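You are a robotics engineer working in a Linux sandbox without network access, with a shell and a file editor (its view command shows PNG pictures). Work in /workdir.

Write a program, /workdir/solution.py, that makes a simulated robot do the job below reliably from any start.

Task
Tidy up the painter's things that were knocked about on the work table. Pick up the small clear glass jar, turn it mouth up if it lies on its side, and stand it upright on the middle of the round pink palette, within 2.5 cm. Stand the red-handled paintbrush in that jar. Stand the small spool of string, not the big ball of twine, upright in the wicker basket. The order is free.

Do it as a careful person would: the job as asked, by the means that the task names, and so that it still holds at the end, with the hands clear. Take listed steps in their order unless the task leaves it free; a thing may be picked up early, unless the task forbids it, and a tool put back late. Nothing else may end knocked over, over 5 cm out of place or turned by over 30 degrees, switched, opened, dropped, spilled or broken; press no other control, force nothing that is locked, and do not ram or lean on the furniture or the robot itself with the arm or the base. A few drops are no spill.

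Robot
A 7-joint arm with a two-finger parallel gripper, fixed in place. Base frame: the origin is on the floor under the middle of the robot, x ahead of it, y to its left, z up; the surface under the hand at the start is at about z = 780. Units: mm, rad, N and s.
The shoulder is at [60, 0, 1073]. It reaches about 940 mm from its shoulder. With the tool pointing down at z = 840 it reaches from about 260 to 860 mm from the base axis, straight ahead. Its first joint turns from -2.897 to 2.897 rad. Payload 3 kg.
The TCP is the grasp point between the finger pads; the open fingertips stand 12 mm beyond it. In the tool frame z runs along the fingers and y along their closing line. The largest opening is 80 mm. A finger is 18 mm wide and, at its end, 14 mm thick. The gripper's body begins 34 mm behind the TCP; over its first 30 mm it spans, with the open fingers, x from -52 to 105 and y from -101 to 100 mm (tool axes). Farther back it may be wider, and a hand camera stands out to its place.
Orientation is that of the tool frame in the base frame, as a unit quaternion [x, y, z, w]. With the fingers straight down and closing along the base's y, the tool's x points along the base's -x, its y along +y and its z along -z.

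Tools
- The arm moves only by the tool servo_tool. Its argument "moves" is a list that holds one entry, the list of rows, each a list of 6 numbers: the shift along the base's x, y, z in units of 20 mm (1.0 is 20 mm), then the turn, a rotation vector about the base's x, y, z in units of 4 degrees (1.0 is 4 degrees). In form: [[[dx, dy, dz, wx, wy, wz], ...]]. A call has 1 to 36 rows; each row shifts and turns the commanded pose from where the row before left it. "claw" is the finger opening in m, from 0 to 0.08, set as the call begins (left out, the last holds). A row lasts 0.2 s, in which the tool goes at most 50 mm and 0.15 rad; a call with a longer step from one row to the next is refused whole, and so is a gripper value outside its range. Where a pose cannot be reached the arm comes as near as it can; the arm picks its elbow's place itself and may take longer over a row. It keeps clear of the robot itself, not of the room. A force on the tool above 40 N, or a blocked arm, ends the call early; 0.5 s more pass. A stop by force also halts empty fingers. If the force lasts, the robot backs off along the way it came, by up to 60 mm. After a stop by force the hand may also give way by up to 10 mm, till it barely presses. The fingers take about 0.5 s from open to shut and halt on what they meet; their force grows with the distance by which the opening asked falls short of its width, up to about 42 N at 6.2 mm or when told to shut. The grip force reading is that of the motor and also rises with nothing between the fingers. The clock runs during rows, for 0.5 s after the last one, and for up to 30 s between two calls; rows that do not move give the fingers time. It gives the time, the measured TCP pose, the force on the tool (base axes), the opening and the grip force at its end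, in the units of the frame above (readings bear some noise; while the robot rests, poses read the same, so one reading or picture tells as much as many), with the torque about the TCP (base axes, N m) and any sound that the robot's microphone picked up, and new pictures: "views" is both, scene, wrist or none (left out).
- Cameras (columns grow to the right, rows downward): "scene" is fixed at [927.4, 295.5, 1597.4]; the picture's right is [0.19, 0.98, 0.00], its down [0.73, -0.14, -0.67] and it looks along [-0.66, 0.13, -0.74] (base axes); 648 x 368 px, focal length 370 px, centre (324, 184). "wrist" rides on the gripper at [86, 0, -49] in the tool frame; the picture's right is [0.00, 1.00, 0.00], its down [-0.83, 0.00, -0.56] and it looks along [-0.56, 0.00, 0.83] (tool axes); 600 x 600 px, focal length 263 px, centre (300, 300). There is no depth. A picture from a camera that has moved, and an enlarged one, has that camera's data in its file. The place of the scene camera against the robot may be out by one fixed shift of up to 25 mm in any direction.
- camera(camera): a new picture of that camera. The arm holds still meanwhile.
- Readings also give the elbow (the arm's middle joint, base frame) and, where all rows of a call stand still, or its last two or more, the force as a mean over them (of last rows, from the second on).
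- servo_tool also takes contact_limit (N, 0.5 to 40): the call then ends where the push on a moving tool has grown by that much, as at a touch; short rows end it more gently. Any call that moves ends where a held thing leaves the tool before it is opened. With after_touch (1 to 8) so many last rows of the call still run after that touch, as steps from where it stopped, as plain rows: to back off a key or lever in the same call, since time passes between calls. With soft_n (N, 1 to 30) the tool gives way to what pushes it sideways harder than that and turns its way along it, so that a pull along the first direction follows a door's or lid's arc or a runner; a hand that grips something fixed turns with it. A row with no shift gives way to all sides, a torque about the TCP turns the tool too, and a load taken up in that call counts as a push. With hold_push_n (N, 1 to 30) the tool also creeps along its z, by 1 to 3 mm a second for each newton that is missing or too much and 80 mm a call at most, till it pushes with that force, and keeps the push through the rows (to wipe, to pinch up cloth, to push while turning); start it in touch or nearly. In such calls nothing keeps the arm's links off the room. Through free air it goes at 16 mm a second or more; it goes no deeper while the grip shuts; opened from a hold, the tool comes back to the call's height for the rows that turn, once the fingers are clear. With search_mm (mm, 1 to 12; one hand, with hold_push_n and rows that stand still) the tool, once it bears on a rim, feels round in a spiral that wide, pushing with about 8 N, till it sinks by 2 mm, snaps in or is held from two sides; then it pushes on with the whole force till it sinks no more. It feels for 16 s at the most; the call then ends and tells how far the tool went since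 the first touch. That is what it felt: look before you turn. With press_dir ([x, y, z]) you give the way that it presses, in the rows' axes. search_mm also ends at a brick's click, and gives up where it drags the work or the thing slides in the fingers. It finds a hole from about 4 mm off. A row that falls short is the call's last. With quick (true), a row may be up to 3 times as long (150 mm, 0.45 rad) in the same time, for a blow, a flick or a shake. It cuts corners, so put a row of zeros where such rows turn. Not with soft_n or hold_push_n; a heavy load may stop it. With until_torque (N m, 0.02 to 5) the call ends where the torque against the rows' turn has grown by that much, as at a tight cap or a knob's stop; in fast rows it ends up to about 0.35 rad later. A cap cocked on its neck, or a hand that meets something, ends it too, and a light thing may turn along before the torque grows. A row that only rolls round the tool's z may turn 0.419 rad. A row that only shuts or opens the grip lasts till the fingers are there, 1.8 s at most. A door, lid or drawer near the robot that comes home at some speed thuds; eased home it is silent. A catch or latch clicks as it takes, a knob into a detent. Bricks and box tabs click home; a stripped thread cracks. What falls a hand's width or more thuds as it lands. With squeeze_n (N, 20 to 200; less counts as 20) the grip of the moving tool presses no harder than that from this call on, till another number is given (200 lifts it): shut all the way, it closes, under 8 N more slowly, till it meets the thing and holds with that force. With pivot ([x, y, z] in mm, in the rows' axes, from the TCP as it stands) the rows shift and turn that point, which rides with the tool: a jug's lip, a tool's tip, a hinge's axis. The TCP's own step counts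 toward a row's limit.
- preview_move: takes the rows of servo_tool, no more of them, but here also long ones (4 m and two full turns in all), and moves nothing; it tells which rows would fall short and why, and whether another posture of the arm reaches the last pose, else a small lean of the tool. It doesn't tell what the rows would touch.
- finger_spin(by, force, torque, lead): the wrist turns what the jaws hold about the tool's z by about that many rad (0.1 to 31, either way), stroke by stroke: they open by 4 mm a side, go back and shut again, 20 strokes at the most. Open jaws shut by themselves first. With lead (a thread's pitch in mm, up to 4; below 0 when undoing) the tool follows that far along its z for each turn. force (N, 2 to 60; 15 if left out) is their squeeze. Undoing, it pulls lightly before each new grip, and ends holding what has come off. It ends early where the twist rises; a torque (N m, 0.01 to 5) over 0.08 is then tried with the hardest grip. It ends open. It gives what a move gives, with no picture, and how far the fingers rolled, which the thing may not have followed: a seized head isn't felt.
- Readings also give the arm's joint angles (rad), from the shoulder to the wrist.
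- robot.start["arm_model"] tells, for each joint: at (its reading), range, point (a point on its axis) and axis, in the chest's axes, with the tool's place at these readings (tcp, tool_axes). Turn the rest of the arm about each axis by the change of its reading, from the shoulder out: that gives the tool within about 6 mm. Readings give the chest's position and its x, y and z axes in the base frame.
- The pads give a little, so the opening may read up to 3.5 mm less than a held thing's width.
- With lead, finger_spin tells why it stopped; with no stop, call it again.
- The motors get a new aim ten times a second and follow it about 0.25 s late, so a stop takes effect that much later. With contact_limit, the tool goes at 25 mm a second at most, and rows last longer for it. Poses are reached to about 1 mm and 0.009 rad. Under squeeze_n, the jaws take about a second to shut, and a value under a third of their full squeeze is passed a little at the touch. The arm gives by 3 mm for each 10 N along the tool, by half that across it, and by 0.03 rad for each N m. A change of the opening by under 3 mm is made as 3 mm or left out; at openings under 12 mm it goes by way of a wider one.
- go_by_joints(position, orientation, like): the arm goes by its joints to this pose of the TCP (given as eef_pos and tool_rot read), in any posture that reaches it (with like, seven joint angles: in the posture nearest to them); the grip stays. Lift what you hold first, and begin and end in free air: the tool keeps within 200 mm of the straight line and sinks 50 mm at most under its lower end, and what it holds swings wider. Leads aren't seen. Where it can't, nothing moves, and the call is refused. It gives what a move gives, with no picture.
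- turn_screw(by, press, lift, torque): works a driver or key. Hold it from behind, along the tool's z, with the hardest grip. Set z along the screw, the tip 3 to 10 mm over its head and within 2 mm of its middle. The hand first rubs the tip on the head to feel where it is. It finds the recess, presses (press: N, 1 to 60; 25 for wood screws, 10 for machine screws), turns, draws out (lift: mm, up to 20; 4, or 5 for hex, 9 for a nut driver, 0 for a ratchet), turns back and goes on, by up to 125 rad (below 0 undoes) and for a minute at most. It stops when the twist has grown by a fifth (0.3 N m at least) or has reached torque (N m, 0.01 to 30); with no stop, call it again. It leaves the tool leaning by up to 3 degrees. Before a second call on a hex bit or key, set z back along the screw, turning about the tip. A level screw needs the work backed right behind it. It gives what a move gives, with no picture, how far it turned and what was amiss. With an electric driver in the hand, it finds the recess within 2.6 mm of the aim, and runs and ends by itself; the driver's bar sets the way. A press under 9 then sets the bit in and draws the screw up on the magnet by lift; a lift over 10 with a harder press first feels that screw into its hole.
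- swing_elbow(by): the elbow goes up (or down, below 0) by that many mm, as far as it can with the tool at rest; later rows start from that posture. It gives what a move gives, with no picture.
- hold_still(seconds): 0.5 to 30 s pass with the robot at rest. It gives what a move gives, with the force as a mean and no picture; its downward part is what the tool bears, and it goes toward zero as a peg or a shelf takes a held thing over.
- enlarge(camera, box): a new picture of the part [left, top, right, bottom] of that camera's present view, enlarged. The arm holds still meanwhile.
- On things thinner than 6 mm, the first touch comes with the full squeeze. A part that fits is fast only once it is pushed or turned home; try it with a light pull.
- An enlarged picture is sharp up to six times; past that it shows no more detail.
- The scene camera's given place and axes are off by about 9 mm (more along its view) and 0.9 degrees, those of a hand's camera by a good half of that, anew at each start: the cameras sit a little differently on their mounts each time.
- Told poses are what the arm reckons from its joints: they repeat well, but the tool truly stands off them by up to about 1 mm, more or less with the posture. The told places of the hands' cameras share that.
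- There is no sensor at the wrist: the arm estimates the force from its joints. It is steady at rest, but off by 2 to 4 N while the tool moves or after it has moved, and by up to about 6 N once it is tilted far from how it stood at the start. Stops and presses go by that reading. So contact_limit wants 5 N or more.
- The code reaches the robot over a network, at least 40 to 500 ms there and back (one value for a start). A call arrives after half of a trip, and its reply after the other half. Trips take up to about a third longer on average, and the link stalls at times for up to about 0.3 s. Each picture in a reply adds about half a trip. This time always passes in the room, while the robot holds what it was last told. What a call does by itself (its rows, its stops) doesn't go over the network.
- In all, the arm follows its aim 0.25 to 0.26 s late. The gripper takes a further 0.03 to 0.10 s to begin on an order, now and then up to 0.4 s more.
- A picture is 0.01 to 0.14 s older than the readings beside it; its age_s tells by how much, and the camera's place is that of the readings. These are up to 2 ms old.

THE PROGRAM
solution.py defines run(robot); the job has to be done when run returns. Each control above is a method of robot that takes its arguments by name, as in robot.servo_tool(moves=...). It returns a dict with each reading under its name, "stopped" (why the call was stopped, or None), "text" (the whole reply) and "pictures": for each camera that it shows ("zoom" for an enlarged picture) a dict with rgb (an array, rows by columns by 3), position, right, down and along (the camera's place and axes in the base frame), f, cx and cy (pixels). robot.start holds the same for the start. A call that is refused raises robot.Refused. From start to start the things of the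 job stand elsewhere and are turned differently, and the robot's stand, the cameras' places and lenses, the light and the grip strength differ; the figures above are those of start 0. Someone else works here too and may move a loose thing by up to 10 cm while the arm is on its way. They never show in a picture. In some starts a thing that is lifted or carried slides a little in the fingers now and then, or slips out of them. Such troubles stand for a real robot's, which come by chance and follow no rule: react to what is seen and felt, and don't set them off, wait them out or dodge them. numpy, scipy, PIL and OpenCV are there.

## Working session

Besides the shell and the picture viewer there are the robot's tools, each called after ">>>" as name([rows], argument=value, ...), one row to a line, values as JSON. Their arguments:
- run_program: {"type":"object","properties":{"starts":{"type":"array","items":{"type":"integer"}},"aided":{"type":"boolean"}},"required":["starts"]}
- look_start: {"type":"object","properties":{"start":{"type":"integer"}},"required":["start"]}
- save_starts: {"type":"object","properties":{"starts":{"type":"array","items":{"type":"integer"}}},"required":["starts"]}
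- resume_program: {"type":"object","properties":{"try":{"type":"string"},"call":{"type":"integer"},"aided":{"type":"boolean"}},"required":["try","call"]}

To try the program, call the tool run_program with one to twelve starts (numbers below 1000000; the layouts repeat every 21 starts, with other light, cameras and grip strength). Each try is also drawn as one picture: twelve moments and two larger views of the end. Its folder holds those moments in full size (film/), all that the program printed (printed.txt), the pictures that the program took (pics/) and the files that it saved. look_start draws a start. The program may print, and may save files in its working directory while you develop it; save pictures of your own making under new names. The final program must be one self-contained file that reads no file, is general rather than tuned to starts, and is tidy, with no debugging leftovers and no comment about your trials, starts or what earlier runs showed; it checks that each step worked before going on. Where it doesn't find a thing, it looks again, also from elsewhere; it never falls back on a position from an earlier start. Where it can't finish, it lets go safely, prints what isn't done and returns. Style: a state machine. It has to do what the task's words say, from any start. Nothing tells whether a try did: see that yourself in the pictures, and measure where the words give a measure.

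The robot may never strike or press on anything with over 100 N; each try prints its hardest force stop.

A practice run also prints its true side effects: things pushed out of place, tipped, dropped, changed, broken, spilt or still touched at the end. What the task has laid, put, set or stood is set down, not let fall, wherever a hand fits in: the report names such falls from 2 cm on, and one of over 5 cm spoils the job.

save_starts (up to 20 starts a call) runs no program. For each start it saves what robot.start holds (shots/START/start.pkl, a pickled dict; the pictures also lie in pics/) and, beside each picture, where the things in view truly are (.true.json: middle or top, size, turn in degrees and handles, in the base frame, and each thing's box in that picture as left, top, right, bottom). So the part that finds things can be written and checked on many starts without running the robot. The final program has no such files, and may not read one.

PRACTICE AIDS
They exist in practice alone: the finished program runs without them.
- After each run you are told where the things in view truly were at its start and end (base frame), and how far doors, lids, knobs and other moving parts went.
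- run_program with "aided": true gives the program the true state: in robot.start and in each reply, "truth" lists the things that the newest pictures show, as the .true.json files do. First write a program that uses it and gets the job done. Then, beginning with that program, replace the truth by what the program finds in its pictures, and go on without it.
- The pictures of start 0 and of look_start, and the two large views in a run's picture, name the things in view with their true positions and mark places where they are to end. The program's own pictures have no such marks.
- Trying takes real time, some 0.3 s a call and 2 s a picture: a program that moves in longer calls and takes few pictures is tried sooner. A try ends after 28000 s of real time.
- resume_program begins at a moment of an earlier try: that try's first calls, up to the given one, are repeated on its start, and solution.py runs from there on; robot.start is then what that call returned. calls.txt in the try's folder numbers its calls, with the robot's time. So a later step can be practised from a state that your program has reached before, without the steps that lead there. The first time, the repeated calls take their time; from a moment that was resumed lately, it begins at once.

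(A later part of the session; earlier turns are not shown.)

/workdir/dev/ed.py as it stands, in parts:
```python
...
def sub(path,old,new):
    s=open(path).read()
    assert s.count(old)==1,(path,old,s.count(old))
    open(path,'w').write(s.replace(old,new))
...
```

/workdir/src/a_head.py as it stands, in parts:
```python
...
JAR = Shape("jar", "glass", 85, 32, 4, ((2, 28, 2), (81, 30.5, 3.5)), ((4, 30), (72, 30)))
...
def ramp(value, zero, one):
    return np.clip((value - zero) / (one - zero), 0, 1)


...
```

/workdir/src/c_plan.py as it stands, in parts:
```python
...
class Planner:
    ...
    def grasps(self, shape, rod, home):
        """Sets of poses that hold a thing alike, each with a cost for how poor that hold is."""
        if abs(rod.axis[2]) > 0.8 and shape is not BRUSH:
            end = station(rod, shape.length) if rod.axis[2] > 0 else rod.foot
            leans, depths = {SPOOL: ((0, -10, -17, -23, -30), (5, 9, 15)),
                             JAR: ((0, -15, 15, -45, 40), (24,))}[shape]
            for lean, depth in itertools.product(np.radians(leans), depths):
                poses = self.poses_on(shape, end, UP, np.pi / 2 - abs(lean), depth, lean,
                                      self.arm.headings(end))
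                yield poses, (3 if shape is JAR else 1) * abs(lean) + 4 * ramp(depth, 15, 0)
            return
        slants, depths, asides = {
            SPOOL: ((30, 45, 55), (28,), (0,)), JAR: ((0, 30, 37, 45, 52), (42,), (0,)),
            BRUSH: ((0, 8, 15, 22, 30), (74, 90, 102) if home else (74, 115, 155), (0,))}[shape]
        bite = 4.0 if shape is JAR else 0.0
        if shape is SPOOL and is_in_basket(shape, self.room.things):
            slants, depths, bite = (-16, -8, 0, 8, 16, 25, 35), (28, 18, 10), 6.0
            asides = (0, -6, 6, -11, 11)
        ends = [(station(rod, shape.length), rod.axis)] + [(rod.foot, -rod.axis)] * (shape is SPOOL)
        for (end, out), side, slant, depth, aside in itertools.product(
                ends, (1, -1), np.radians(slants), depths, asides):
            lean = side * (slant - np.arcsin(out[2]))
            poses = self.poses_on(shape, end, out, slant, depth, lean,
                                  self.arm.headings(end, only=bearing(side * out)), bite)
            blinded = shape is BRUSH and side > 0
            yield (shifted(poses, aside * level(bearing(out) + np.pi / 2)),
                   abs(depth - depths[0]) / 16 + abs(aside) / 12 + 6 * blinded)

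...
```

```bash
cd /workdir; cat src/b_eyes.py
```

```text
# ------------------------------------------------------------------------------------ vision

def table_colour(rgb):
    """The median colour of the yellow table top, or None where too little of it shows."""
    r, g, b = rgb[:380:2, ::2].reshape(-1, 3).T.astype(float) + 8
    yellow = (b < 0.66 * g) & (g > 0.6 * r) & (g < 1.08 * r) & (g > 100)
    if yellow.mean() < 0.1:
        return None
    unclipped = yellow & (r < 260)
    redness = np.median((r / g)[unclipped if unclipped.sum() > 300 else yellow])
    return np.median(g[yellow]) * np.array([redness, 1.0, np.median((b / g)[yellow])])


def log_colours(rgb, table):
    return np.log((cv2.GaussianBlur(rgb.astype(np.float32), (0, 0), 0.8) + 8) / np.float32(table))


def colour_maps(rgb, table):
    """How much each pixel looks like each material, judged against the table's own colour."""
    logs = log_colours(rgb, table)
    light, blue = logs[..., 1], logs[..., 2] - logs[..., 1]
    warm = logs[..., 0] - light + 0.3 * blue
    soft_blue, soft_warm = (cv2.GaussianBlur(m, (0, 0), 1.2) for m in (blue, warm))
    pink = ramp(blue, 0.6, 0.95) * ramp(warm, 0.3, 0.6)
    red = ramp(warm, 0.25, 0.65) * ramp(blue, 1.0, 0.8)
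    off_grey = warm - 0.3 * blue + 0.21, blue - 0.69
    chroma, white = np.hypot(*off_grey), light + np.minimum(np.minimum(*off_grey), 0)
    tan = (ramp(blue, 0.1, 0.25) * ramp(blue, 0.7, 0.55) * ramp(soft_warm, 0.02, 0.07)
           * ramp(warm, 0.42, 0.3) * ramp(light, -1.2, -0.85) * ramp(light, 0.2, 0.1))
    dark = cv2.morphologyEx(ramp(light, -0.5, -0.9), cv2.MORPH_CLOSE, disc(4))
    wood = (soft_blue < 0.15) & (light > -0.55) & (np.abs(soft_warm) < 0.17)
    sheen = (soft_blue < 0.45) & (light > 0.2 * soft_blue) & (np.abs(soft_warm) < 0.06)
    flat = wood | sheen | (pink > 0.5) | ((blue > 1.15) & (warm < 0.1))
    flat = cv2.morphologyEx(flat.astype(np.float32), cv2.MORPH_OPEN, disc(2))
    return {"pink": pink, "red": red, "tan": tan, "dark": dark, "grey": ramp(chroma, 0.4, 0.15),
            "glass": ramp(chroma, 0.66, 0.2) * ramp(white, -0.75, -0.4),
            "wood": wood.astype(np.float32),
            "flat": cv2.morphologyEx(flat, cv2.MORPH_CLOSE, disc(2))}


def disc(radius):
    return cv2.getStructuringElement(cv2.MORPH_ELLIPSE, (2 * radius + 1, 2 * radius + 1))


def outline(shape, rod, eye):
    """Points on the outline of a thing as seen from the eye, with their outward directions."""
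    height = (eye - rod.foot) @ rod.axis
    across = eye - rod.foot - height * rod.axis + 1e-6
    toward = unit(across)
    frame = np.array([toward, np.cross(rod.axis, toward)])
    (s0, r0), (s1, r1) = shape.flank
    grazing = (r0 + (r1 - r0) * (height - s0) / (s1 - s0)) / np.linalg.norm(across)
    spacing = max(3.0, shape.radius / 10)
    points, tangents, outward = [], [], []
    for (s, radius, rounding), end in zip(shape.rims, (-1, 1)):
        angles = np.linspace(0, 2 * np.pi, int(2 * np.pi * radius / spacing), endpoint=False)
        in_ferrule = shape.name == BRUSH.name and end > 0
        angles = angles[(np.cos(angles) > grazing) != (end * (height - s) > 0 and not in_ferrule)]
        radial = np.c_[np.cos(angles), np.sin(angles)] @ frame
        points.append(station(rod, s) + radius * radial)
        tangents.append(np.c_[-np.sin(angles), np.cos(angles)] @ frame)
        outward.append(np.c_[radial * (not in_ferrule) + end * rod.axis,
                             np.full(len(angles), rounding)])
    if abs(grazing) < 1:
        share = np.linspace(0, 1, max(2, int((s1 - s0) / spacing)))
        for side in (-1, 1):
            radial = np.array([grazing, side * np.sqrt(1 - grazing ** 2)]) @ frame
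            a, b = station(rod, s0) + r0 * radial, station(rod, s1) + r1 * radial
            points.append(a + np.outer(share, b - a))
            tangents.append(np.tile(b - a, (len(share), 1)))
            outward.append(np.tile(np.append(radial, 0), (len(share), 1)))
    points, outward = np.vstack(points), np.vstack(outward)
    normals = unit(np.cross(np.vstack(tangents), points - eye))
    normals *= np.where(np.sum(normals * outward[:, :3], 1) < 0, -1, 1)[:, None]
    return points + outward[:, 3:] * normals, normals


class View:
    """A picture of the hand camera."""

    def __init__(self, reply, mount, table):
        picture = reply["pictures"]["wrist"]
        self.rgb, self.f = picture["rgb"], picture["f"]
        self.centre = np.array([picture["cx"], picture["cy"]])
        self.told_place = np.array(picture["position"])
        self.told_axes = np.array([picture[k] for k in ("right", "down", "along")]).T
        self.tcp, self.opening = np.array(reply["eef_pos"]), reply["width"]
        self.tool = Rotation.from_quat(reply["tool_rot"]).as_matrix()
        own = table_colour(self.rgb)
        self.table = table if own is None else own
        self.maps = colour_maps(self.rgb, self.table)
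        self.remount(mount)

    def remount(self, mount):
        self.eye = self.told_place + self.told_axes @ mount[:3]
        self.axes = self.told_axes @ Rotation.from_rotvec(mount[3:]).as_matrix()

    def project(self, points):
        local = (points - self.eye) @ self.axes
        return self.centre + self.f * local[..., :2] / np.maximum(local[..., 2:], 1.0)

    def on_plane(self, pixels, z=TABLE):
        rays = np.c_[(pixels - self.centre) / self.f, np.ones(len(pixels))] @ self.axes.T
        return self.eye + rays * ((z - self.eye[2]) / np.minimum(rays[:, 2:], -1e-3))

    def from_above(self, image, grid, height):
        """An image laid out on the cells of a floor grid that is raised by a height."""
        origin = grid[0, 0]
        span = np.c_[grid[0, 1] - origin, grid[1, 0] - origin, origin + height * UP - self.eye]
        lens = np.c_[self.f * np.eye(3, 2), np.append(self.centre - 0.5, 1)]
        return cv2.warpPerspective(image, lens @ self.axes.T @ span, grid.shape[1::-1],
                                   flags=cv2.INTER_LINEAR | cv2.WARP_INVERSE_MAP)

    def cover(self, points, margin=0):
        """The mask of the pixels that a convex body covers."""
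        mask = np.zeros(self.rgb.shape[:2], np.uint8)
        points = points[(points - self.eye) @ self.axes[:, 2] > 5]
        if len(points):
            corners = np.clip(self.project(points), -9000, 9000).astype(np.int32)
            cv2.fillConvexPoly(mask, cv2.convexHull(corners), 1)
        return (cv2.dilate(mask, disc(margin)) if margin else mask) > 0

    def cover_of(self, shape, rod, margin=0):
        mask = self.cover(outline(shape, rod, self.eye)[0], margin)
        if shape is BRUSH:
            head = ring_points(shape._replace(radius=HEAD_RADIUS), rod, [FERRULE[0], shape.length], 12)
            mask |= self.cover(head, margin)
        return mask

    @property
    def palm_row(self):
        return int(self.project(self.tcp + self.tool @ (20.0, 0.0, -34.0))[1]) - 16

    @cached_property
    def clear(self):
        """1 where the hand does not hide the room."""
        hidden = np.any([self.cover(self.tcp + part @ self.tool.T, 7)
                         for part in finger_parts(self.opening)], axis=0)
        hidden[self.palm_row:] = True
        return (~hidden).astype(np.float32)

    def hide(self, shape, rod):
        self.clear[self.cover_of(shape, rod, 5)] = 0

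    @staticmethod
    def sample(image, pixels, order=1):
        where = np.moveaxis(pixels[..., ::-1] - 0.5, -1, 0)
        return ndimage.map_coordinates(image, where, order=order, mode="constant")

    def sees(self, pixels):
        return self.sample(self.clear, pixels) > 0.99

    def contrast(self, shape, inner, outer):
        """How surely a thing ends between these pixels, and which of them can be seen."""
        colour = self.maps[shape.colour]
        return (self.sample(colour, inner) - self.sample(colour, outer),
                self.sees(inner) & self.sees(outer))

    @cached_property
    def grain(self):
        """Places and descriptors of the marks on the table top."""
        near_wood = cv2.morphologyEx(self.maps["wood"], cv2.MORPH_CLOSE, disc(5)).astype(np.uint8)
        marks, descriptors = cv2.SIFT_create(1200, contrastThreshold=0.012).detectAndCompute(
            cv2.cvtColor(self.rgb, cv2.COLOR_RGB2GRAY), near_wood)
        return np.array([m.pt for m in marks]).reshape(-1, 2) + 0.25, descriptors


class HeldView:
    """A view of the held thing. It lies in the hand's shade, so any edge counts for it."""

    def __init__(self, view):
        self.view, self.eye, self.project = view, view.eye, view.project
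        self.channels = cv2.split(log_colours(view.rgb, view.table))
        pads = [view.cover(view.tcp + part @ view.tool.T) for part in finger_parts(view.opening)[:2]]
        self.clear = (~np.any(pads, axis=0)).astype(np.float32)
        self.clear[view.palm_row:] = 0

    def contrast(self, shape, inner, outer):
        sample, colour = self.view.sample, self.view.maps[shape.colour]
        edge = np.linalg.norm([sample(c, inner) - sample(c, outer) for c in self.channels], axis=0)
        own = np.maximum(sample(colour, inner) - sample(colour, outer), 0)
        return (0.65 * np.tanh(edge / 0.3) + 0.35 * own,
                sample(self.clear, inner) * sample(self.clear, outer) > 0.99)


class Mount:
    """The error of the hand camera's mount, found from marks that several pictures share."""

    ENOUGH_VIEWS = 11

    def __init__(self):
        self.error = np.zeros(6)
        self.views, self.pairs = [], []

    def learn(self, view):
        if len(self.views) >= self.ENOUGH_VIEWS or len(view.grain[0]) < 12:
            return
        self.pairs += [pair for other in self.views[-5:] if (pair := self.match(view, other))]
        self.views.append(view)
        if self.pairs:
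            self.error = least_squares(self.misfit, self.error, loss="soft_l1", f_scale=0.7,
                                       x_scale=[1, 1, 1, 0.002, 0.002, 0.002]).x
            for known in self.views:
                known.remount(self.error)

    @staticmethod
    def match(one, other):
        (a, a_looks), (b, b_looks) = one.grain, other.grain
        near = np.linalg.norm(one.on_plane(a)[:, None] - other.on_plane(b), axis=2) < 45
        found = cv2.BFMatcher().knnMatch(a_looks, b_looks, 2, mask=near.astype(np.uint8))
        good = [m[0] for m in found if len(m) == 2 and m[0].distance < 0.75 * m[1].distance]
        if len(good) < 12:
            return None
        a, b = a[[m.queryIdx for m in good]], b[[m.trainIdx for m in good]]
        plane, agree = cv2.findHomography(a, b, cv2.RANSAC, 1.5)
        if plane is None or agree.sum() < 12:
            return None
        return one, other, a[agree.ravel() > 0], b[agree.ravel() > 0]

    def misfit(self, error):
        for view in self.views:
            view.remount(error)
        return np.concatenate([error / (10, 10, 10, 0.02, 0.02, 0.02)]
                              + [(one.on_plane(a) - other.on_plane(b))[:, :2].ravel()
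                                 for one, other, a, b in self.pairs])


# A posture turns a few numbers into a rod: where they start, and how far each may stray.
Posture = namedtuple("Posture", "build start spread")
Fit = namedtuple("Fit", "rod score seen")


def standing(shape, point, z=TABLE, inverted=False):
    def build(p):
        foot = np.array([p[0], p[1], z])
        return Rod(foot + shape.length * UP, -UP) if inverted else Rod(foot, UP)
    return Posture(build, point[:2], (50, 50))


def lying(shape, point, azimuth, slope=0.0, z=TABLE, play=0.1):
    def build(p):
        axis = np.cos(p[3]) * level(p[2]) + np.sin(p[3]) * UP
        height = z + (shape.flank[0][1] * np.cos(p[3]) + shape.length / 2 * abs(np.sin(p[3])))
        return Rod(np.array([p[0], p[1], height]) - axis * shape.length / 2, axis)
    return Posture(build, (point[0], point[1], azimuth, slope), (50, 50, 1.0, play))


def leaning(foot, axis):
    """A rod with its foot at a known height, free to lean any way."""
    return Posture(lambda p: Rod(np.array([p[0], p[1], foot[2]]), unit(np.array([p[2], p[3], 1]))),
                   (*foot[:2], *axis[:2] / axis[2]), (10, 10, 0.5, 0.5))


def gripped(view, hold, slide=0.0, turn=0.0):
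    """A held rod that may have slid along itself, or turned about the closing line."""
    reach = hold.foot @ hold.axis
    pivot = hold.foot - reach * hold.axis

    def build(p):
        axis = Rotation.from_rotvec((0, p[2], 0)).apply(hold.axis)
        foot = pivot + (reach + p[0]) * axis + p[1] * np.cross((0, 1, 0), axis) + (0, p[3], 0)
        return Rod(view.tcp + view.tool @ foot, view.tool @ axis)
    return Posture(build, (slide, 0, turn, 0), (15, 3, 0.3, 1))


def edge_offsets(view, shape, rod, reach):
    """For the points of a thing's outline: how far off, in pixels, its colour really ends."""
    points, normals = outline(shape, rod, view.eye)
    pixels = view.project(points)
    out = view.project(points + normals) - pixels
    scale = np.maximum(np.linalg.norm(out, axis=1), 1e-6)
    steps = np.arange(-10, 11) * np.maximum(reach * scale / 8, 0.5)[:, None]
    probes = pixels[:, None] + unit(out)[:, None] * steps[..., None]
    drop, shown = view.contrast(shape, probes[:, :-3], probes[:, 3:])
    drop = np.maximum(drop[:, :-1] + drop[:, 1:], 0) / 2 * shown[:, :-1] * shown[:, 1:]
    ticks = np.arange(-8, 9)
    peak = np.argmax(drop * np.exp(-(ticks / 9.0) ** 2), axis=1)
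    near = drop ** 2 * (np.abs(ticks - ticks[peak][:, None]) <= 2)
    offset = np.sum(near * steps[:, 2:-2], 1) / (near.sum(1) + 1e-9)
    return points, normals * scale[:, None], offset, drop[np.arange(len(peak)), peak], scale


def outline_score(shape, rod, views):
    """The contrast along a thing's outline (1 at best), and how much of the outline shows."""
    contrasts, total = [], 0
    for view in views:
        points, normals = outline(shape, rod, view.eye)
        pixels = view.project(points)
        out = view.project(points + normals) - pixels
        step = unit(out) * np.maximum(0.08 * shape.radius * np.linalg.norm(out, axis=1), 2)[:, None]
        contrast, shown = view.contrast(shape, pixels - step, pixels + step)
        contrasts.append(contrast[shown])
        total += len(points) / len(views)
    contrasts = np.concatenate(contrasts)
    enough = min(0.35 * len(views), 1.2) * total
    return contrasts.sum() / max(len(contrasts), enough), len(contrasts) / total


def fit(shape, posture, views, reaches=(16, 12, 8, 5, 3, 3)):
    """Move a thing's outline onto the edges of its colour in all the views."""
    start, spread = np.array(posture.start, float), np.array(posture.spread, float)
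    values = start.copy()
    for reach in reaches:
        rod = posture.build(values)
        nudged = [posture.build(values + nudge) for nudge in 1e-3 * np.diag(spread)]
        shifts = np.array([n.foot - rod.foot for n in nudged]) * 1e3
        turns = np.cross(rod.axis, [n.axis for n in nudged]) * 1e3
        rows, wanted = [np.eye(len(values))], [(start - values) / spread]
        for view in views:
            points, normals, offset, drop, scale = edge_offsets(view, shape, rod, reach)
            weight = 0.5 * drop / np.hypot(1, offset / np.maximum(0.4 * reach * scale, 0.7))
            motion = normals @ shifts.T + np.cross(points - rod.foot, normals) @ turns.T
            rows.append(weight[:, None] * motion)
            wanted.append(weight * offset)
        values += spread * np.linalg.lstsq(np.vstack(rows), np.concatenate(wanted), rcond=None)[0]
    rod = posture.build(values)
    return Fit(rod, *outline_score(shape, rod, views))


def mean_colour(views, colour, points):
    """A colour's strength at points in space, over the views that see them."""
    total, count = 0.0, 0.0
    for view in views:
        pixels = view.project(points)
        shown = view.sees(pixels)
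        total, count = total + shown * view.sample(view.maps[colour], pixels), count + shown
    return total / np.maximum(count, 1)


def floor_grid(centre, reach, step):
    xs, ys = (np.arange(c - reach, c + reach, step) for c in centre[:2])
    return np.stack(np.meshgrid(xs, ys, [TABLE], indexing="ij"), -1)[:, :, 0]


def table_top(views, grid):
    """The cells of a floor grid that lie on the table."""
    wood = ndimage.binary_opening(mean_colour(views, "wood", grid) > 0.5, iterations=3)
    top = np.zeros(wood.shape, np.uint8)
    if wood.any():
        cv2.fillConvexPoly(top, cv2.convexHull(cv2.findNonZero(wood.astype(np.uint8))), 1)
    return top > 0


def patterned_tops(views, grid):
    """Points where all the views show the same pattern: they lie on top of something."""
    def mean(image):
        return cv2.blur(image, (7, 7))

    greys = [cv2.GaussianBlur(view.rgb.mean(2, dtype=np.float32), (0, 0),
                              2.0 * view.f / (view.eye[2] - TABLE)) for view in views]
    best, tops = np.zeros(grid.shape[:2]), np.full(grid.shape[:2], np.nan)
    for height in np.arange(0, 140, 3.0):
        total = energy = count = 0
        for view, grey in zip(views, greys):
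            shown = (mean(view.from_above(view.clear, grid, height)) > 0.99).astype(np.float32)
            pattern = view.from_above(grey, grid, height)
            pattern -= mean(pattern)
            pattern *= shown / np.sqrt(mean(pattern ** 2) + 9)
            total, energy, count = total + pattern, energy + pattern ** 2, count + shown
        agreement = mean((total ** 2 - energy) / np.maximum(count * (count - 1), 1))
        agreement = np.where(agreement > np.where(count > 2, 0.55, 0.75), agreement, 0)
        tops[agreement > 0.9 * best] = height
        best = np.maximum(best, agreement)
    return (grid + tops[..., None] * UP)[best > 0]


def blobs(shape, views, grid, allowed, lies, count=8):
    """The most likely places and directions for a thing, from its colour seen from above."""
    step = grid[1, 0, 0] - grid[0, 0, 0]
    half = shape.rims[1][0] / 2
    colour = mean_colour(views, shape.colour, grid + UP * (shape.radius if lies else half))
    border = max(8.0, 0.3 * shape.radius)
    span = int((np.hypot(half, shape.radius) + border) / step) + 1
    x, y = np.mgrid[-span:span + 1, -span:span + 1] * step
    azimuths = np.arange(0, np.pi, min(np.pi / 8, shape.radius / half)) if lies else [0.0]
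    responses = []
    for a in azimuths:
        along, across = x * np.cos(a) + y * np.sin(a), y * np.cos(a) - x * np.sin(a)
        out = (np.maximum(np.abs(along) - half, np.abs(across) - shape.radius) if lies
               else np.hypot(x, y) - 0.9 * shape.radius)
        inside, around = out <= 0, (out > step / 2) & (out <= border + step / 2)
        responses.append(cv2.filter2D(colour, -1, inside / inside.sum() - around / around.sum()))
    best = np.max(responses, axis=0) * allowed
    peaks = np.argwhere((best > 0.2) & (best == ndimage.maximum_filter(best, int(40 / step))))
    return [(grid[i, j], azimuths[np.argmax([r[i, j] for r in responses])])
            for i, j in sorted(peaks, key=lambda p: -best[p[0], p[1]])[:count]]


def appraise(shape, posture, views):
    """Fit a thing, and temper the score of its outline by what else it has to show."""
    mouth_up = shape is JAR and is_upright(posture.build(posture.start))
    rod, score, seen = fit(LIP if mouth_up else shape, posture, views)
    if shape is JAR and -0.06 < rod.axis[2] < 0.13:
        flat = lying(JAR, middle(JAR, rod), bearing(rod.axis), JAR_SLOPE, play=0.001)
        rod, score, seen = fit(JAR, flat, views, (5, 3, 3))

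    def along(colour, span):
        return mean_colour(views, colour, station(rod, np.linspace(*span, 6))).mean()

    if shape is BRUSH and rod.axis[2] > 0.7:
        score = outline_score(STEM, rod, views)[0]
    elif shape is BRUSH:
        score *= 0.55 + 0.45 * ramp(along("grey", FERRULE) - along("grey", BRISTLES), 0, 0.6)
    if shape is JAR:
        if mouth_up:
            score = 0.7 * score + 0.3 * outline_score(JAR, rod, views)[0]
        elif abs(rod.axis[2]) < 0.7:
            score *= 0.9 + 0.2 * lip_bulge(rod, views)
        score *= 1 - 0.6 * along("tan", (20, 65))
    return Fit(rod, score, seen)


def lip_bulge(rod, views):
    """How much wider a lying jar is at its mouth than at its foot, from -1 to 1."""
    bulges = []
    for view in views:
        stations = station(rod, np.array([[79.0, 81.0], [4.0, 6.0]]))[:, :, None, None]
        aside = unit(np.cross(rod.axis, view.eye - rod.foot))
        pixels = view.project(stations + np.multiply.outer([[-31.0, -33.0], [31.0, 33.0]], aside))
        if view.sees(pixels).all():
            mouth, foot = view.sample(view.maps["glass"], pixels)
            bulges.append(mouth.mean() - foot.mean())
    return np.clip(2 * np.mean(bulges), -1, 1) if bulges else 0.0


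def rest_height(point, things, bases=(BASKET, PALETTE)):
    """The height of what a thing stands on at this point."""
    for shape in bases:
        if shape in things and level_distance(point, things[shape].foot) < 0.65 * shape.radius:
            return things[shape].foot[2] + shape.floor
    return TABLE


def bed_height(point, things):
    """The height of what the lower end of a lying thing rests on."""
    return rest_height(point, things, (BASKET,))


def is_in_basket(shape, things):
    return bed_height(middle(shape, things[shape]), things) > TABLE


def postures_in_jar(jar):
    yield leaning(station(jar, JAR.floor), UP)
    for azimuth in np.arange(0, 2 * np.pi, np.pi / 6):
        yield leaning(station(jar, JAR.floor) - 20 * level(azimuth), unit(level(azimuth) + 2 * UP))


def search(shape, views, grid, allowed, things):
    """The best fit of a thing within the allowed cells, given the things that may carry it."""
    postures = []
    if shape is not BRUSH:
        for point, _ in blobs(shape, views, grid, allowed, False):
            z = rest_height(point, things) if shape in LOOSE else TABLE
            postures.append(standing(shape, point, z))
            if shape is JAR:
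                postures.append(standing(shape, point, z, inverted=True))
    if shape in LOOSE:
        for point, azimuth in blobs(shape, views, grid, allowed, True):
            for a in (azimuth, azimuth + np.pi):
                to_middle = (shape.length - shape.rims[1][0]) / 2 * level(a)
                postures.append(lying(shape, point + to_middle, a, z=bed_height(point, things)))
    if shape is BRUSH and JAR in things and is_upright(things[JAR]):
        postures += postures_in_jar(things[JAR])
    fits = [appraise(shape, posture, views) for posture in postures]
    return max(fits, key=lambda found: found.score, default=Fit(None, 0.0, 0.0))


def refit(shape, rod, views, things):
    """Fit a thing again, starting from where it was last seen."""
    centre = middle(shape, rod)
    if abs(rod.axis[2]) > 0.95 and shape is not BRUSH:
        z = rest_height(centre, things) if shape in LOOSE else TABLE
        posture = standing(shape, centre, z, inverted=rod.axis[2] < 0)
    elif rod.axis[2] > 0.7:
        posture = leaning(*rod)
    else:
        posture = lying(shape, centre, bearing(rod.axis), np.arcsin(rod.axis[2]),
                        bed_height(centre, things), 0.1 if len(views) > 1 else 0.001)
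    return appraise(shape, posture, views)


def fit_in_hand(shape, hold, view):
    """How a thing lies in the tool's axes, given how it is thought to; None if it isn't there."""
    close_up, sure = [HeldView(view)], {BRUSH: 0.85, JAR: 0.68, SPOOL: 0.86}[shape]
    rod, score, _ = fit(shape, gripped(view, hold), close_up, (5, 3, 3, 2, 2))
    if score < sure:
        for slide, turn in itertools.product((0, -12, 12), (0, -0.2, 0.2, -0.45, 0.45)):
            other = fit(shape, gripped(view, hold, slide, turn), close_up, (8, 5, 3, 2, 2))
            if other.score > score + 0.04:
                rod, score, _ = other
    if score < 0.7 * sure:
        return None
    return Rod((rod.foot - view.tcp) @ view.tool, rod.axis @ view.tool)
```

```bash
cd /workdir; cat src/z_dev.py; cat dev/ed.py; cat dev/sum.sh; cat dev/show.sh; cat dev/rp.py; cat dev/exp1.py; ls runs
```

```text
# ======================= development harness (not part of the final program) =======================
import pickle as _pk, time as _tm, traceback as _tb, os as _os
np.set_printoptions(precision=2, suppress=True, linewidth=220)
_NAME = {'jar': 'brush jar', 'spool': 'string spool', 'brush': 'wash brush', 'palette': 'round palette', 'basket': 'wicker basket'}
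_LOG, _TRUTH, _LINES = [], {}, []
_MODEL = {'at': [1.23255, -0.32079, 0.23684, 2.21168, 0.07871, 1.2411, 1.43571], 'range': [[-2.86234, 2.86234], [-1.72788, 1.72788], [-2.86234, 2.86234], [0.10472, 3.03687], [-2.86234, 2.86234], [-0.57596, 3.12414], [-3.64774, 2.07694]], 'point': [[60.0, 0.0, 0.0], [60.0, 0.0, 0.0], [26.9, -94.0, 299.9], [33.9, -15.8, 325.2], [81.3, 371.4, 279.5], [81.3, 371.4, 279.5], [93.4, 458.8, 172.7]], 'axis': [[0.0, 0.0, 1.0], [-0.9433, 0.3319, 0.0], [-0.1047, -0.2975, 0.949], [-0.9909, 0.1126, -0.074], [0.1305, 0.9378, -0.3216], [-0.9904, 0.138, 0.0005], [-0.0002, 0.0023, -1.0]], 'slides': [False, False, False, False, False, False, False], 'tcp': [93.4, 459.0, 72.7], 'tool_axes': [[-1.0, 0.0034, 0.0002], [0.0034, 1.0, 0.0023], [-0.0002, 0.0023, -1.0]]}
def _say(*a):
    _LINES.append(' '.join(str(x) for x in a))
    if _os.environ.get('DEVOUT'): print(_LINES[-1])
class _Rec:
    def __init__(s, robot):
        s._r, s.start, s.Refused = robot, robot.start, robot.Refused
        if 'arm_model' not in s.start or 'wrist' not in s.start['pictures'] or 'scene' not in s.start['pictures']:
            p = {**robot.camera(camera='scene')['pictures'], **robot.camera(camera='wrist')['pictures']}
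            s.start = {'arm_model': _MODEL, **s.start, 'pictures': p}
        _LOG.append(('start', {}, s.start)); s._note(s.start)
    def _note(s, r):
        for t in r.get('truth') or []:
            if t['name'] in _NAME.values() or t['name'] == 'wash brush jar':
                if t['name'] == 'wicker basket' and 'centre' in t: continue
                _TRUTH[t['name']] = t
    def __getattr__(s, n):
        def call(**k):
            try: r = getattr(s._r, n)(**k)
            except s.Refused as e:
                _LOG.append((n, k, str(e))); _say('   REFUSED', n, e); raise
            _LOG.append((n, k, r)); s._note(r)
            if n == 'servo_tool' and (r['stopped'] or 'contact_limit' in k or not np.any(k['moves'][0])):
                _say(f"   #{len(_LOG)-1} t={r['clock']} z={r['eef_pos'][2]} w={r['width']} ff={r['finger_force']} F={r['contact_force']} q={np.array(r['joint angles'])}", (r['stopped'] or '')[:110])
            if n in ('go_by_joints', 'swing_elbow'): _say('   JOINTS', n, np.array(r['joint angles']), r['eef_pos'], r['stopped'])
            if 'out of reach' in r['text']: _say('   SHORT', [l for l in r['text'].split('\n') if 'out of reach' in l][0][48:])
            if 'sound' in r['text']: _say('   SOUND', [l for l in r['text'].split('\n') if 'sound' in l])
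            if n == 'preview_move' and 'would fall short: row' in r['text']: _say('   preview', r['text'][17:110])
            return r
        return call
def _err(shape, rod):
    t = _TRUTH.get(_NAME[shape.name])
    if not t or rod is None: return ''
    return f"err {(middle(shape, rod) - t['centre']) if 'centre' in t else (rod.foot - t['top'])[:2]} tilt{t.get('tilt')}".replace('  ', ' ')
def _wrap(cls, name, after=None, before=None):
    f = getattr(cls, name)
    def g(self, *a, **k):
        if before: before(self, *a)
        t = _tm.process_time()
        try: r = f(self, *a, **k)
        except Interrupted as e:
            _say('   !!', name, e); raise
        if after: after(self, r, _tm.process_time() - t, *a)
        return r
    setattr(cls, name, g)
for _s in State:
    if _s is not State.END:
        _wrap(Job, _s.name.lower(), before=lambda j, n=_s.name: _say(f"{n} #{len(_LOG)-1} t={j.hand.reply['clock']}", j.shape.name if j.shape else ''))
_search, _refit = search, refit
def search(shape, views, *a):
    r = _search(shape, views, *a)
    _say(f'   search {shape.name} {r.score:.2f} seen {r.seen:.1f}', *((middle(shape, r.rod).round(0), r.rod.axis, _err(shape, r.rod)) if r.rod else ())); return r
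def refit(shape, rod, views, *a):
    r = _refit(shape, rod, views, *a)
    _say(f'   refit {shape.name} {r.score:.2f} seen {r.seen:.1f}', middle(shape, r.rod).round(0), r.rod.axis, _err(shape, r.rod)); return r
def _plan(j, p, dt, *a):
    if p: _say(f'   plan cost {p.cost:.1f} {p.load.shape.name} home={p.home} g={p.grasp[:3].round(0)}{np.degrees(p.grasp[3:]).round(0)} s={p.setting[:3].round(0)}{np.degrees(p.setting[3:]).round(0)} hold={p.load.hold.foot.round(1)}')
    else: _say('   no plan')
_wrap(Job, 'first_possible', _plan)
_fih = fit_in_hand
def fit_in_hand(shape, hold, v):
    h = _fih(shape, hold, v); w = lambda h: Rod(v.tcp + v.tool @ h.foot, v.tool @ h.axis)
    if h is None: _say('   hold NONE', _err(shape, w(hold)))
    else: _say('   hold', f'sc {outline_score(shape, w(h), [HeldView(v)])[0]:.2f} d={displacement(shape, h, hold):.0f}', h.foot.round(0), f'{np.degrees(np.arctan2(-h.axis[0], -h.axis[2])):.1f}', f'w={v.opening}', 'at', v.tcp.round(0), _err(shape, w(h)), f'mine{np.degrees(np.arccos(w(h).axis[2])):.0f}')
    return h
_wrap(Hand, 'glide', before=lambda h, path, *a: _say(f'   carry top {np.atleast_2d(path)[:, 2].max() - 780:.0f}') if a == (24,) else None)
_run = run
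def run(robot):
    try: _run(_Rec(robot))
    except Exception:
        _say(_tb.format_exc()); print(_tb.format_exc()[-600:])
    finally:
        if not _os.environ.get('DEVOUT'):
            open('dev.txt', 'w').write('\n'.join(_LINES) + '\n'); _pk.dump(_LOG, open('log.pkl', 'wb'))
A,B,C,D,Z=(f'/workdir/src/{n}.py' for n in ('a_head','b_eyes','c_plan','d_job','z_dev'))
def sub(path,old,new):
    s=open(path).read()
    assert s.count(old)==1,(path,old,s.count(old))
    open(path,'w').write(s.replace(old,new))
def between(path,a,b,new):
    s=open(path).read(); i=s.index(a); j=s.index(b,i) if b else len(s)
    open(path,'w').write(s[:i]+new+s[j:])
#!/bin/bash
# only the unusual lines of runs
python3 - "$@" <<'PY'
import sys,re,glob
for a in sys.argv[1:]:
  for d in sorted(glob.glob(f'/workdir/runs/{a}*'),key=lambda d:int(d.split('start')[-1])):
    print('=====',d.split('/')[-1]); out=[]; st=''; tops=[]
    for l in open(d+'/dev.txt').read().split('\n'):
        l=re.sub(r' +',' ',l).replace('[ ','[').replace(' ]',']')
        if re.match(r'[A-Z_]+ #',l): w=l.split(); st=w[0][:4]+w[1]; continue
        if m:=re.match(r' carry top (\d+)',l): tops.append(m[1]); continue
        m=re.match(r' (search|refit) (\w+) ([-\d.]+).*err \[([^\]]*)\]',l)
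        if m:
            e=max(abs(float(x)) for x in m[4].split())
            if float(m[3])>(0.5 if m[2]=='jar' else .6) and e<(7 if m[2] in('basket','palette') else 5): continue
        m=re.match(r' hold sc ([\d.]+) d=(\d+).*err \[([^\]]*)\]',l)
        if m and int(m[2])<6 and max(abs(float(x)) for x in m[3].split())<5: continue
        if re.match(r' #',l):
            if 'stopped' not in l or 'changed by as much' in l: continue
            l=re.sub(r' (t=\S+|ff=\S+|q=\[.*?\])','',l)
        if ' plan cost' in l:
            if not st.startswith('PREP'): continue
            l=re.sub(r' hold=.*','',l)
        if l and not re.match(' !! glide',l) and not (out and out[-1].endswith(l[:170]) and '!!' in l): out.append(st+l[:170])
    print('\n'.join(out),'| tops',*tops)
PY
#!/bin/bash
# compact dev.txt: drops fits that are good and close to the truth
python3 - "$@" <<'PY'
import sys,re,glob
for a in sys.argv[1:]:
    d=glob.glob(f'/workdir/runs/{a}*')[0]; print('=====',d.split('/')[-1]); out=[]
    for l in open(d+'/dev.txt').read().split('\n'):
        m=re.match(r'\s+(search|refit) (\w+) ([\d.]+).*err \[([^\]]*)\]',l)
        if m:
            e=max(abs(float(x)) for x in m[4].split())
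            if float(m[3])>0.55 and e<(6 if m[2]=='basket' else 4): continue
        l=re.sub(r' +',' ',l).replace('[ ','[').replace(' ]',']')
        if re.match(r' #',l):
            if 'stopped' not in l and 'ff=0' in l: continue
            l=re.sub(r' (t=\S+|ff=\S+|q=\[.*?\])','',l).replace('the force on the tool changed by as much as was asked','touch')
            l=re.sub(r'; the commanded.*','',l)
        if re.match(r'[A-Z_]+ #',l):
            w=l.split(); l=w[0][:4]+w[1]+(':'+w[-1] if w[0]=='INSPECT' else '')
            if out and re.match(r'[A-Z_]{4}#',out[-1]): out[-1]+=' '+l; continue
        out.append(l[:200])
    print('\n'.join(out))
PY
"""offline helpers: load a run's log and rebuild its views"""
import sys,time,glob; sys.path.insert(0,'/workdir/dev')
from lib import *
exec(''.join(open(f'/workdir/src/{n}.py').read() for n in ('a_head','b_eyes','c_plan','d_job')))
np.set_printoptions(precision=2,suppress=True,linewidth=200)
NAME={'jar':'brush jar','spool':'string spool','brush':'wash brush','palette':'round palette','basket':'wicker basket'}
def runlog(name):
    return pickle.load(open(glob.glob(f'/workdir/runs/{name}*/log.pkl')[0],'rb'))
def views_of(L,only=None):
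    m=Mount(); V={}; last=None; table=(230,190,95)
    for k,(n,a,r) in enumerate(L):
        if isinstance(r,str) or n=='preview_move': continue
        last={**(last or {}),**r}
        if n in('start','camera') and 'wrist' in r['pictures']:
            if only is not None and k not in only and len(m.views)>=m.ENOUGH_VIEWS: continue
            v=View(last,m.error,table); table=v.table; m.learn(v); v.truth={t['name']:t for t in r.get('truth') or []}; V[k]=v
    for v in V.values(): v.remount(m.error)
    return V
def crop(v,img,c,half,S=200):
    uv=v.project(np.array(c,float)); half=half*v.f/((np.array(c)-v.eye)@v.axes[:,2]); k=S/(2*half)
    M=np.array([[k,0,-(uv[0]-.5-half)*k],[0,k,-(uv[1]-.5-half)*k]])
    return cv2.warpAffine(img,M,(S,S),flags=cv2.INTER_LINEAR)
def drawn(v,shape,rod,img=None,col=(0,0,255)):
    im=(v.rgb if img is None else img).copy()
    for p in v.project(outline(shape,rod,v.eye)[0]):
        if 0<=p[0]<600 and 0<=p[1]<600: im[int(p[1]),int(p[0])]=col
    return im
def grey(m): return np.dstack([np.clip(m*255,0,255).astype(np.uint8)]*3)
def true_things(vs):
    T={}
    for v in vs: T.update(v.truth)
    things={}
    for sh in (PALETTE,BASKET,SPOOL,JAR,BRUSH):
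        t=T[NAME[sh.name]]; c=np.array(t.get('centre',t.get('top')),float); g=floor_grid(c,300,4.); things[sh]=search(sh,vs,g,level_distance(g,c)<120,things).rod
    return things,T
def room_image(room,k=3):
    h=((room.clutter<0)*np.arange(1,33)*8).max(2); im=cv2.applyColorMap(np.clip(h,0,255).astype(np.uint8),cv2.COLORMAP_TURBO)[...,::-1].copy(); im[(h==0)&(room.inland[...,0]>0)]=255
    im=cv2.resize(im,None,fx=k,fy=k,interpolation=0)
    for sh,r in room.things.items():
        p=(middle(sh,r)-room.origin)/8*k; cv2.circle(im,(int(p[1]),int(p[0])),int(sh.radius/8*k),(255,0,255),1)
    return im
def pose_of(r,shoulder):
    x,y,z=Rotation.from_quat(r['tool_rot']).as_matrix().T; q=r['joint angles']
    h=bearing(np.array(r['eef_pos'])-shoulder)+np.pi-q[6]
    return np.array([*r['eef_pos'],h+wrap(np.arctan2(y[0],-y[1])-h),np.arctan2(-x[2],-z[2])])
import re
def spans_of(name):
    d=glob.glob(f'/workdir/runs/{name}*')[0]; L=runlog(name); s=0; spans=[]
    for n,k in re.findall(r'^(SURVEY|PREPARE) #(\d+)',open(d+'/dev.txt').read(),re.M):
        if n=='SURVEY': s=int(k)
        else: spans.append([i for i in range(s,int(k)+1) if L[i][0]=='camera'])
    return L,spans
def scene_at(name,i):
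    L,spans=spans_of(name); sp=spans[i]; V=views_of(L[:sp[-1]+1],sp); vs=[V[k] for k in sp]; things,T=true_things(vs)
    arm=Arm(L[0][2]); centre=arm.shoulder+500*level(bearing(things[PALETTE].foot-arm.shoulder)); r=L[sp[-1]-1][2]
    return vs,things,arm,centre,pose_of(r,arm.shoulder),np.array(r['joint angles'])
def room_pic(room,vs,k=2):
    im=room_image(room,k)
    for v in vs:
        p=(v.eye-room.origin)/8*k; cv2.circle(im,(int(p[1]),int(p[0])),2,(0,0,0),-1)
    return im
def cached_scene(name,i,fix=None):
    import os; f=f'/tmp/c_{name}_{i}.pkl'
    if not os.path.exists(f):
        vs,things,arm,centre,pose,J=scene_at(name,i)
        if fix: fix(vs,things)
        pickle.dump((Room(vs,centre,things).__dict__,runlog(name)[0][2],pose,J),open(f,'wb'))
    d,st,pose,J=pickle.load(open(f,'rb')); room=Room.__new__(Room); room.__dict__=d
    room.things={next(s for s in SHAPES if s.name==k.name):v for k,v in room.things.items()}
    return Planner(Arm(st),room),pose,J
def show_plans(P,shape,pose,J,n=4):
    for home in (True,False):
        t=time.time()
        for p,path in itertools.islice(P.plans(shape,home,pose,J),n): print(p.cost.round(1),p.grasp[:3].round(),np.degrees(p.grasp[3:]).round(),p.setting[:3].round(),np.degrees(p.setting[3:]).round(),path[:,2].max().round(),path_marks(path)[-1].round())
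        print('home',home,f'{time.time()-t:.1f}s')

_po = Planner.poses_on
def _grasp(self):
    g = shifted(self.plan.grasp, (self.things[SPOOL].foot[2] + 76 - 26 - self.plan.grasp[2]) * UP)
    self.hand.glide(backed(g, 60), 12); self.reach(g); self.hand.set_fingers(0, 5)
    self.hand.glide(shifted(self.hand.pose, 60 * UP), 8); base = self.hand.pose; t0 = self.hand.reply['clock']
    for k in range(9):
        try: self.hand.glide(shifted(base, (0, 0, 30 * (k % 2))) + (0, 0, 0, 0.5 * (k % 2), 0), 14)
        except Interrupted as e: print('LOST', self.hand.reply['clock'] - t0, e); return State.END
        self.hand.look(); t = _TRUTH['string spool']
        print(round(self.hand.reply['clock'] - t0), ((np.array(t['centre']) - self.hand.pose[:3]) @ tool_axes(self.hand.pose)).round(), t['tilt'], self.hand.opening)
    return State.END
Job.grasp = _grasp
FAR_STOPS = FAR_STOPS[2:3]
003_start0
004_start11
004_start15
004_start4
005_start4
006_start11
006_start15
006_start4
007_start0
007_start1
007_start2
007_start3
007_start4
007_start5
008_start0
008_start10
008_start12
008_start6
008_start7
008_start8
009_start13
009_start14
009_start16
009_start17
009_start6
009_start7
010_start13
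011_start13
012_start16
012_start18
012_start19
012_start20
013_start13
013_start14
013_start17
013_start19
013_start7
```

```bash
cd /workdir; python3 - <<'E'
exec(open('dev/ed.py').read())
sub(C,'(5, 9, 15)),','(5, 9, 15, 20, 25)),')
sub(C,'''                yield poses, (3 if shape is JAR else 1) * abs(lean) + 4 * ramp(depth, 15, 0)''','''                yield poses, (3 if shape is JAR else 1) * abs(lean) + 6 * ramp(depth, 25, 0)''')
E
grep -n -B3 -A8 "no way" runs/011_start13/dev.txt | cut -c1-220 | head -80; cat dev/t4.py | head -30
```

```text
62-   carry top 97
63-   hold sc 0.60 d=8 [44.  0. 38.] 56.7 w=44.9 at [175. 506. 855.] err [-1.05 -2.92 -3.75] tilt1 mine12
64-   no plan
65:   !! carry no way to set it down
66-RECOVER #70 t=287.4 spool
67-CARRY #71 t=289.9 spool
68-   carry top 104
69-   hold NONE err [-0.64 -2.22 -4.15] tilt1
70-   no plan
71:   !! carry no way to set it down
72-RECOVER #73 t=291.4 spool
73-CARRY #74 t=293.9 spool
74-   carry top 105
75-   hold NONE err [-0.95 -2.61 -3.87] tilt1
76-   no plan
77:   !! carry no way to set it down
78-RECOVER #76 t=295.4 spool
79-CARRY #77 t=297.9 spool
80-   carry top 106
81-   hold sc 0.61 d=3 [45.  0. 37.] 59.6 w=44.9 at [175. 506. 855.] err [-1.22 -3.25 -4.46] tilt1 mine14
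82-   no plan
83:   !! carry no way to set it down
84-RECOVER #79 t=299.3 spool
85-CARRY #80 t=301.8 spool
86-   carry top 105
87-   hold NONE err [-1.62 -3.39 -4.28] tilt0
88-   no plan
89:   !! carry no way to set it down
90-RECOVER #82 t=303.3 spool
91-CARRY #83 t=305.8 spool
92-PUT_BACK #83 t=305.8 spool
93-   carry top 105
94-   #84 t=312.2 z=843.1 w=0.0 ff=25.0 F=[0.4, -0.7, -2.4] q=[ 1.48  0.45  0.11  2.14 -0.96  1.07 -0.6 ] stopped in row 27: the held thing left the tool; the commanded pose is now the measured one
95-   !! glide stopped in row 27: the held thing left the tool; the commanded pose is now the measured one
96-   !! put_back stopped in row 27: the held thing left the tool; the commanded pose is now the measured one
97-LET_GO #84 t=312.2 spool
--
129-   carry top 102
130-   hold sc 0.69 d=11 [23.  0. 50.] 48.0 w=43.2 at [174. 505. 856.] err [ 0.56 -1.1 -1.04] tilt1 mine3
131-   no plan
132:   !! carry no way to set it down
133-RECOVER #116 t=385.2 spool
134-CARRY #117 t=387.4 spool
135-   carry top 90
136-   hold sc 0.67 d=1 [22.  1. 50.] 48.9 w=43.2 at [173. 505. 855.] err [ 0.07 -1.24 -1.18] tilt1 mine4
137-   no plan
138:   !! carry no way to set it down
139-RECOVER #119 t=388.6 spool
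140-CARRY #120 t=390.7 spool
141-   carry top 90
142-   hold sc 0.69 d=0 [22.  0. 50.] 48.5 w=43.2 at [174. 505. 855.] err [-0.35 -1.04 -1.25] tilt1 mine4
143-   no plan
144:   !! carry no way to set it down
145-RECOVER #122 t=391.9 spool
146-CARRY #123 t=394.0 spool
147-   carry top 90
148-   hold sc 0.68 d=1 [23.  0. 50.] 49.6 w=43.2 at [174. 505. 855.] err [-0.59 -1.66 -1.89] tilt1 mine5
149-   no plan
150:   !! carry no way to set it down
151-RECOVER #125 t=395.3 spool
152-CARRY #126 t=397.5 spool
153-   carry top 90
154-   hold sc 0.69 d=1 [22.  0. 50.] 48.5 w=43.2 at [173. 505. 855.] err [-0.27 -1.36 -1.17] tilt0 mine4
155-   no plan
156:   !! carry no way to set it down
157-RECOVER #128 t=398.8 spool
158-CARRY #129 t=401.0 spool
159-PUT_BACK #129 t=401.0 spool
160-   carry top 98
161-   #131 t=410.6 z=822.7 w=43.2 ff=35.9 F=[-0.4, 0.0, 1.2] q=[ 1.92  0.5  -0.35  2.17 -0.81  0.89 -0.69] stopped in row 12: the force on the tool changed by as much as was asked; the commanded pose now lies on the r
162-RELEASE #131 t=410.6 spool
163-   #132 t=412.7 z=822.7 w=72.3 ff=0.0 F=[-0.3, 0.0, 0.8] q=[ 1.92  0.5  -0.35  2.17 -0.81  0.89 -0.69] 
164-SURVEY #134 t=419.3 spool
exec(open('/workdir/dev/rp.py').read())
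P,pose,J=cached_scene('010_start13',0); show_plans(P,SPOOL,pose,J)
for n in ('009_start7','009_start14','009_start16'):
    P,pose,J=cached_scene(n,0); t=time.time(); p,path=next(P.plans(SPOOL,True,pose,J)); print(n,time.time()-t,P.route(p.grasp,P.hover(p),p.load,20)[1::2,:3].round().astype(int).tolist())
```

```bash
cd /workdir; grep -h -B4 "left the" runs/009_start1[347]/dev.txt runs/012_start19/dev.txt runs/009_start7/dev.txt | cut -c1-200 | grep -v "!!" | head -70; cat runs/009_start13/printed.txt | head -20; ls runs/009_start13
```

```text
   #24 t=50.5 z=841.1 w=45.2 ff=36.6 F=[0.8, -0.5, 0.1] q=[ 1.32  0.29  0.13  2.39 -0.49  0.41 -1.65] 
   hold sc 0.91 d=2 [-11.  -0.  62.] -9.3 w=45.2 at [115. 509. 861.] err [-0.44 0.4 -1.72] tilt0 mine1
CARRY #26 t=52.1 spool
   carry top 279
   #27 t=54.1 z=915.3 w=0.0 ff=26.4 F=[-0.7, 0.6, -0.7] q=[ 1.24  0.15  0.21  2.35 -0.32  0.58 -1.85] stopped in row 4: the held thing left the tool; the commanded pose is now the measured one
--
SET_DOWN #59 t=119.7 spool
   carry top 189
   hold sc 0.95 d=1 [-10.   0.  61.] -10.1 w=44.9 at [646. 551. 969.] err [ 2.12 0.58 -0.51] tilt1 mine1
   refit basket 0.82 seen 0.8 [650. 555. 830.] [0. 0. 1.] err [2.38 3.1 ] tiltNone
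   #62 t=124.4 z=952.7 w=0.0 ff=28.1 F=[1.3, 0.4, -0.6] q=[ 0.65  0.9   0.18  1.06 -0.16  1.04 -3.05] stopped in row 4: the held thing left the tool; the commanded pose is now the measured one
--
SET_DOWN #30 t=55.2 spool
   carry top 189
   hold sc 0.95 d=0 [-17.   1.  59.] -16.7 w=44.8 at [734. 481. 969.] err [ 0.9 -0.8 -1.49] tilt0 mine0
   refit basket 0.83 seen 0.7 [741. 484. 830.] [0. 0. 1.] err [2.81 1.9 ] tiltNone
   #33 t=60.3 z=911.3 w=0.0 ff=19.2 F=[0.1, -0.2, 0.5] q=[ 0.52  1.01  0.23  1.   -0.43  0.93 -2.4 ] stopped in row 13: the held thing left the tool; the commanded pose is now the measured one
--
SET_DOWN #29 t=49.0 spool
   carry top 189
   hold sc 0.96 d=0 [-10.   1.  61.] -10.7 w=44.5 at [610. 599. 969.] err [ 0.15 1.64 -0.81] tilt0 mine1
   refit basket 0.74 seen 0.7 [615. 602. 830.] [0. 0. 1.] err [0.5 2.11] tiltNone
   #32 t=55.6 z=877.4 w=0.0 ff=15.5 F=[1.4, -2.1, 1.0] q=[ 0.67  1.03  0.28  1.05 -0.3   0.92 -3.  ] stopped in row 21: the held thing left the tool; the commanded pose is now the measured one
--
   #32 t=67.6 z=847.5 w=44.8 ff=25.0 F=[0.0, -2.1, -0.1] q=[ 1.11  0.55  0.17  2.   -0.87  0.36 -1.87] 
   hold sc 0.89 d=1 [-27.  -0.  62.] -23.1 w=44.8 at [236. 626. 868.] err [ 1.19 -0.09 -0.32] tilt1 mine0
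CARRY #34 t=68.9 spool
   carry top 197
   #35 t=71.2 z=930.9 w=0.0 ff=19.2 F=[-0.5, -2.6, 0.0] q=[ 0.86  0.38  0.28  2.07 -0.66  0.41 -2.17] stopped in row 7: the held thing left the tool; the commanded pose is now the measured one
--
   #62 t=132.7 z=840.5 w=44.1 ff=25.3 F=[-1.0, -3.7, 1.2] q=[ 1.07  0.55  0.09  2.06 -0.76  0.18 -2.23] 
   hold sc 0.86 d=1 [-25.   0.  55.] -23.7 w=44.1 at [285. 603. 860.] err [ 1.46 -0.23 -0.24] tilt0 mine1
CARRY #64 t=134.1 spool
   carry top 193
   #65 t=135.8 z=909.9 w=0.0 ff=19.5 F=[-1.7, -1.5, -0.7] q=[ 0.89  0.51  0.25  1.94 -0.54  0.35 -2.51] stopped in row 5: the held thing left the tool; the commanded pose is now the measured one
--
   #24 t=43.9 z=840.4 w=44.6 ff=41.4 F=[-0.4, -0.3, 2.0] q=[ 0.32  0.23  0.52  2.52 -0.89  0.53 -1.04] 
   hold sc 0.90 d=1 [-18.   1.  58.] -17.0 w=44.6 at [363. 337. 861.] err [-2.47 -0.06 -0.27] tilt0 mine0
CARRY #26 t=45.3 spool
   carry top 354
   #27 t=49.1 z=1112.8 w=0.0 ff=32.0 F=[-0.8, 0.2, -0.7] q=[ 0.23 -0.1   0.46  2.11 -0.26  1.   -1.9 ] stopped in row 15: the held thing left the tool; the commanded pose is now the measured one
carry was interrupted: stopped in row 4: the held thing left the tool; the commanded pose is now the measured one
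set_down was interrupted: the hand met something
Not done: the spool does not stand in the basket
calls.txt
dev.txt
film
film.png
log.pkl
pics
printed.txt
solution.py
```

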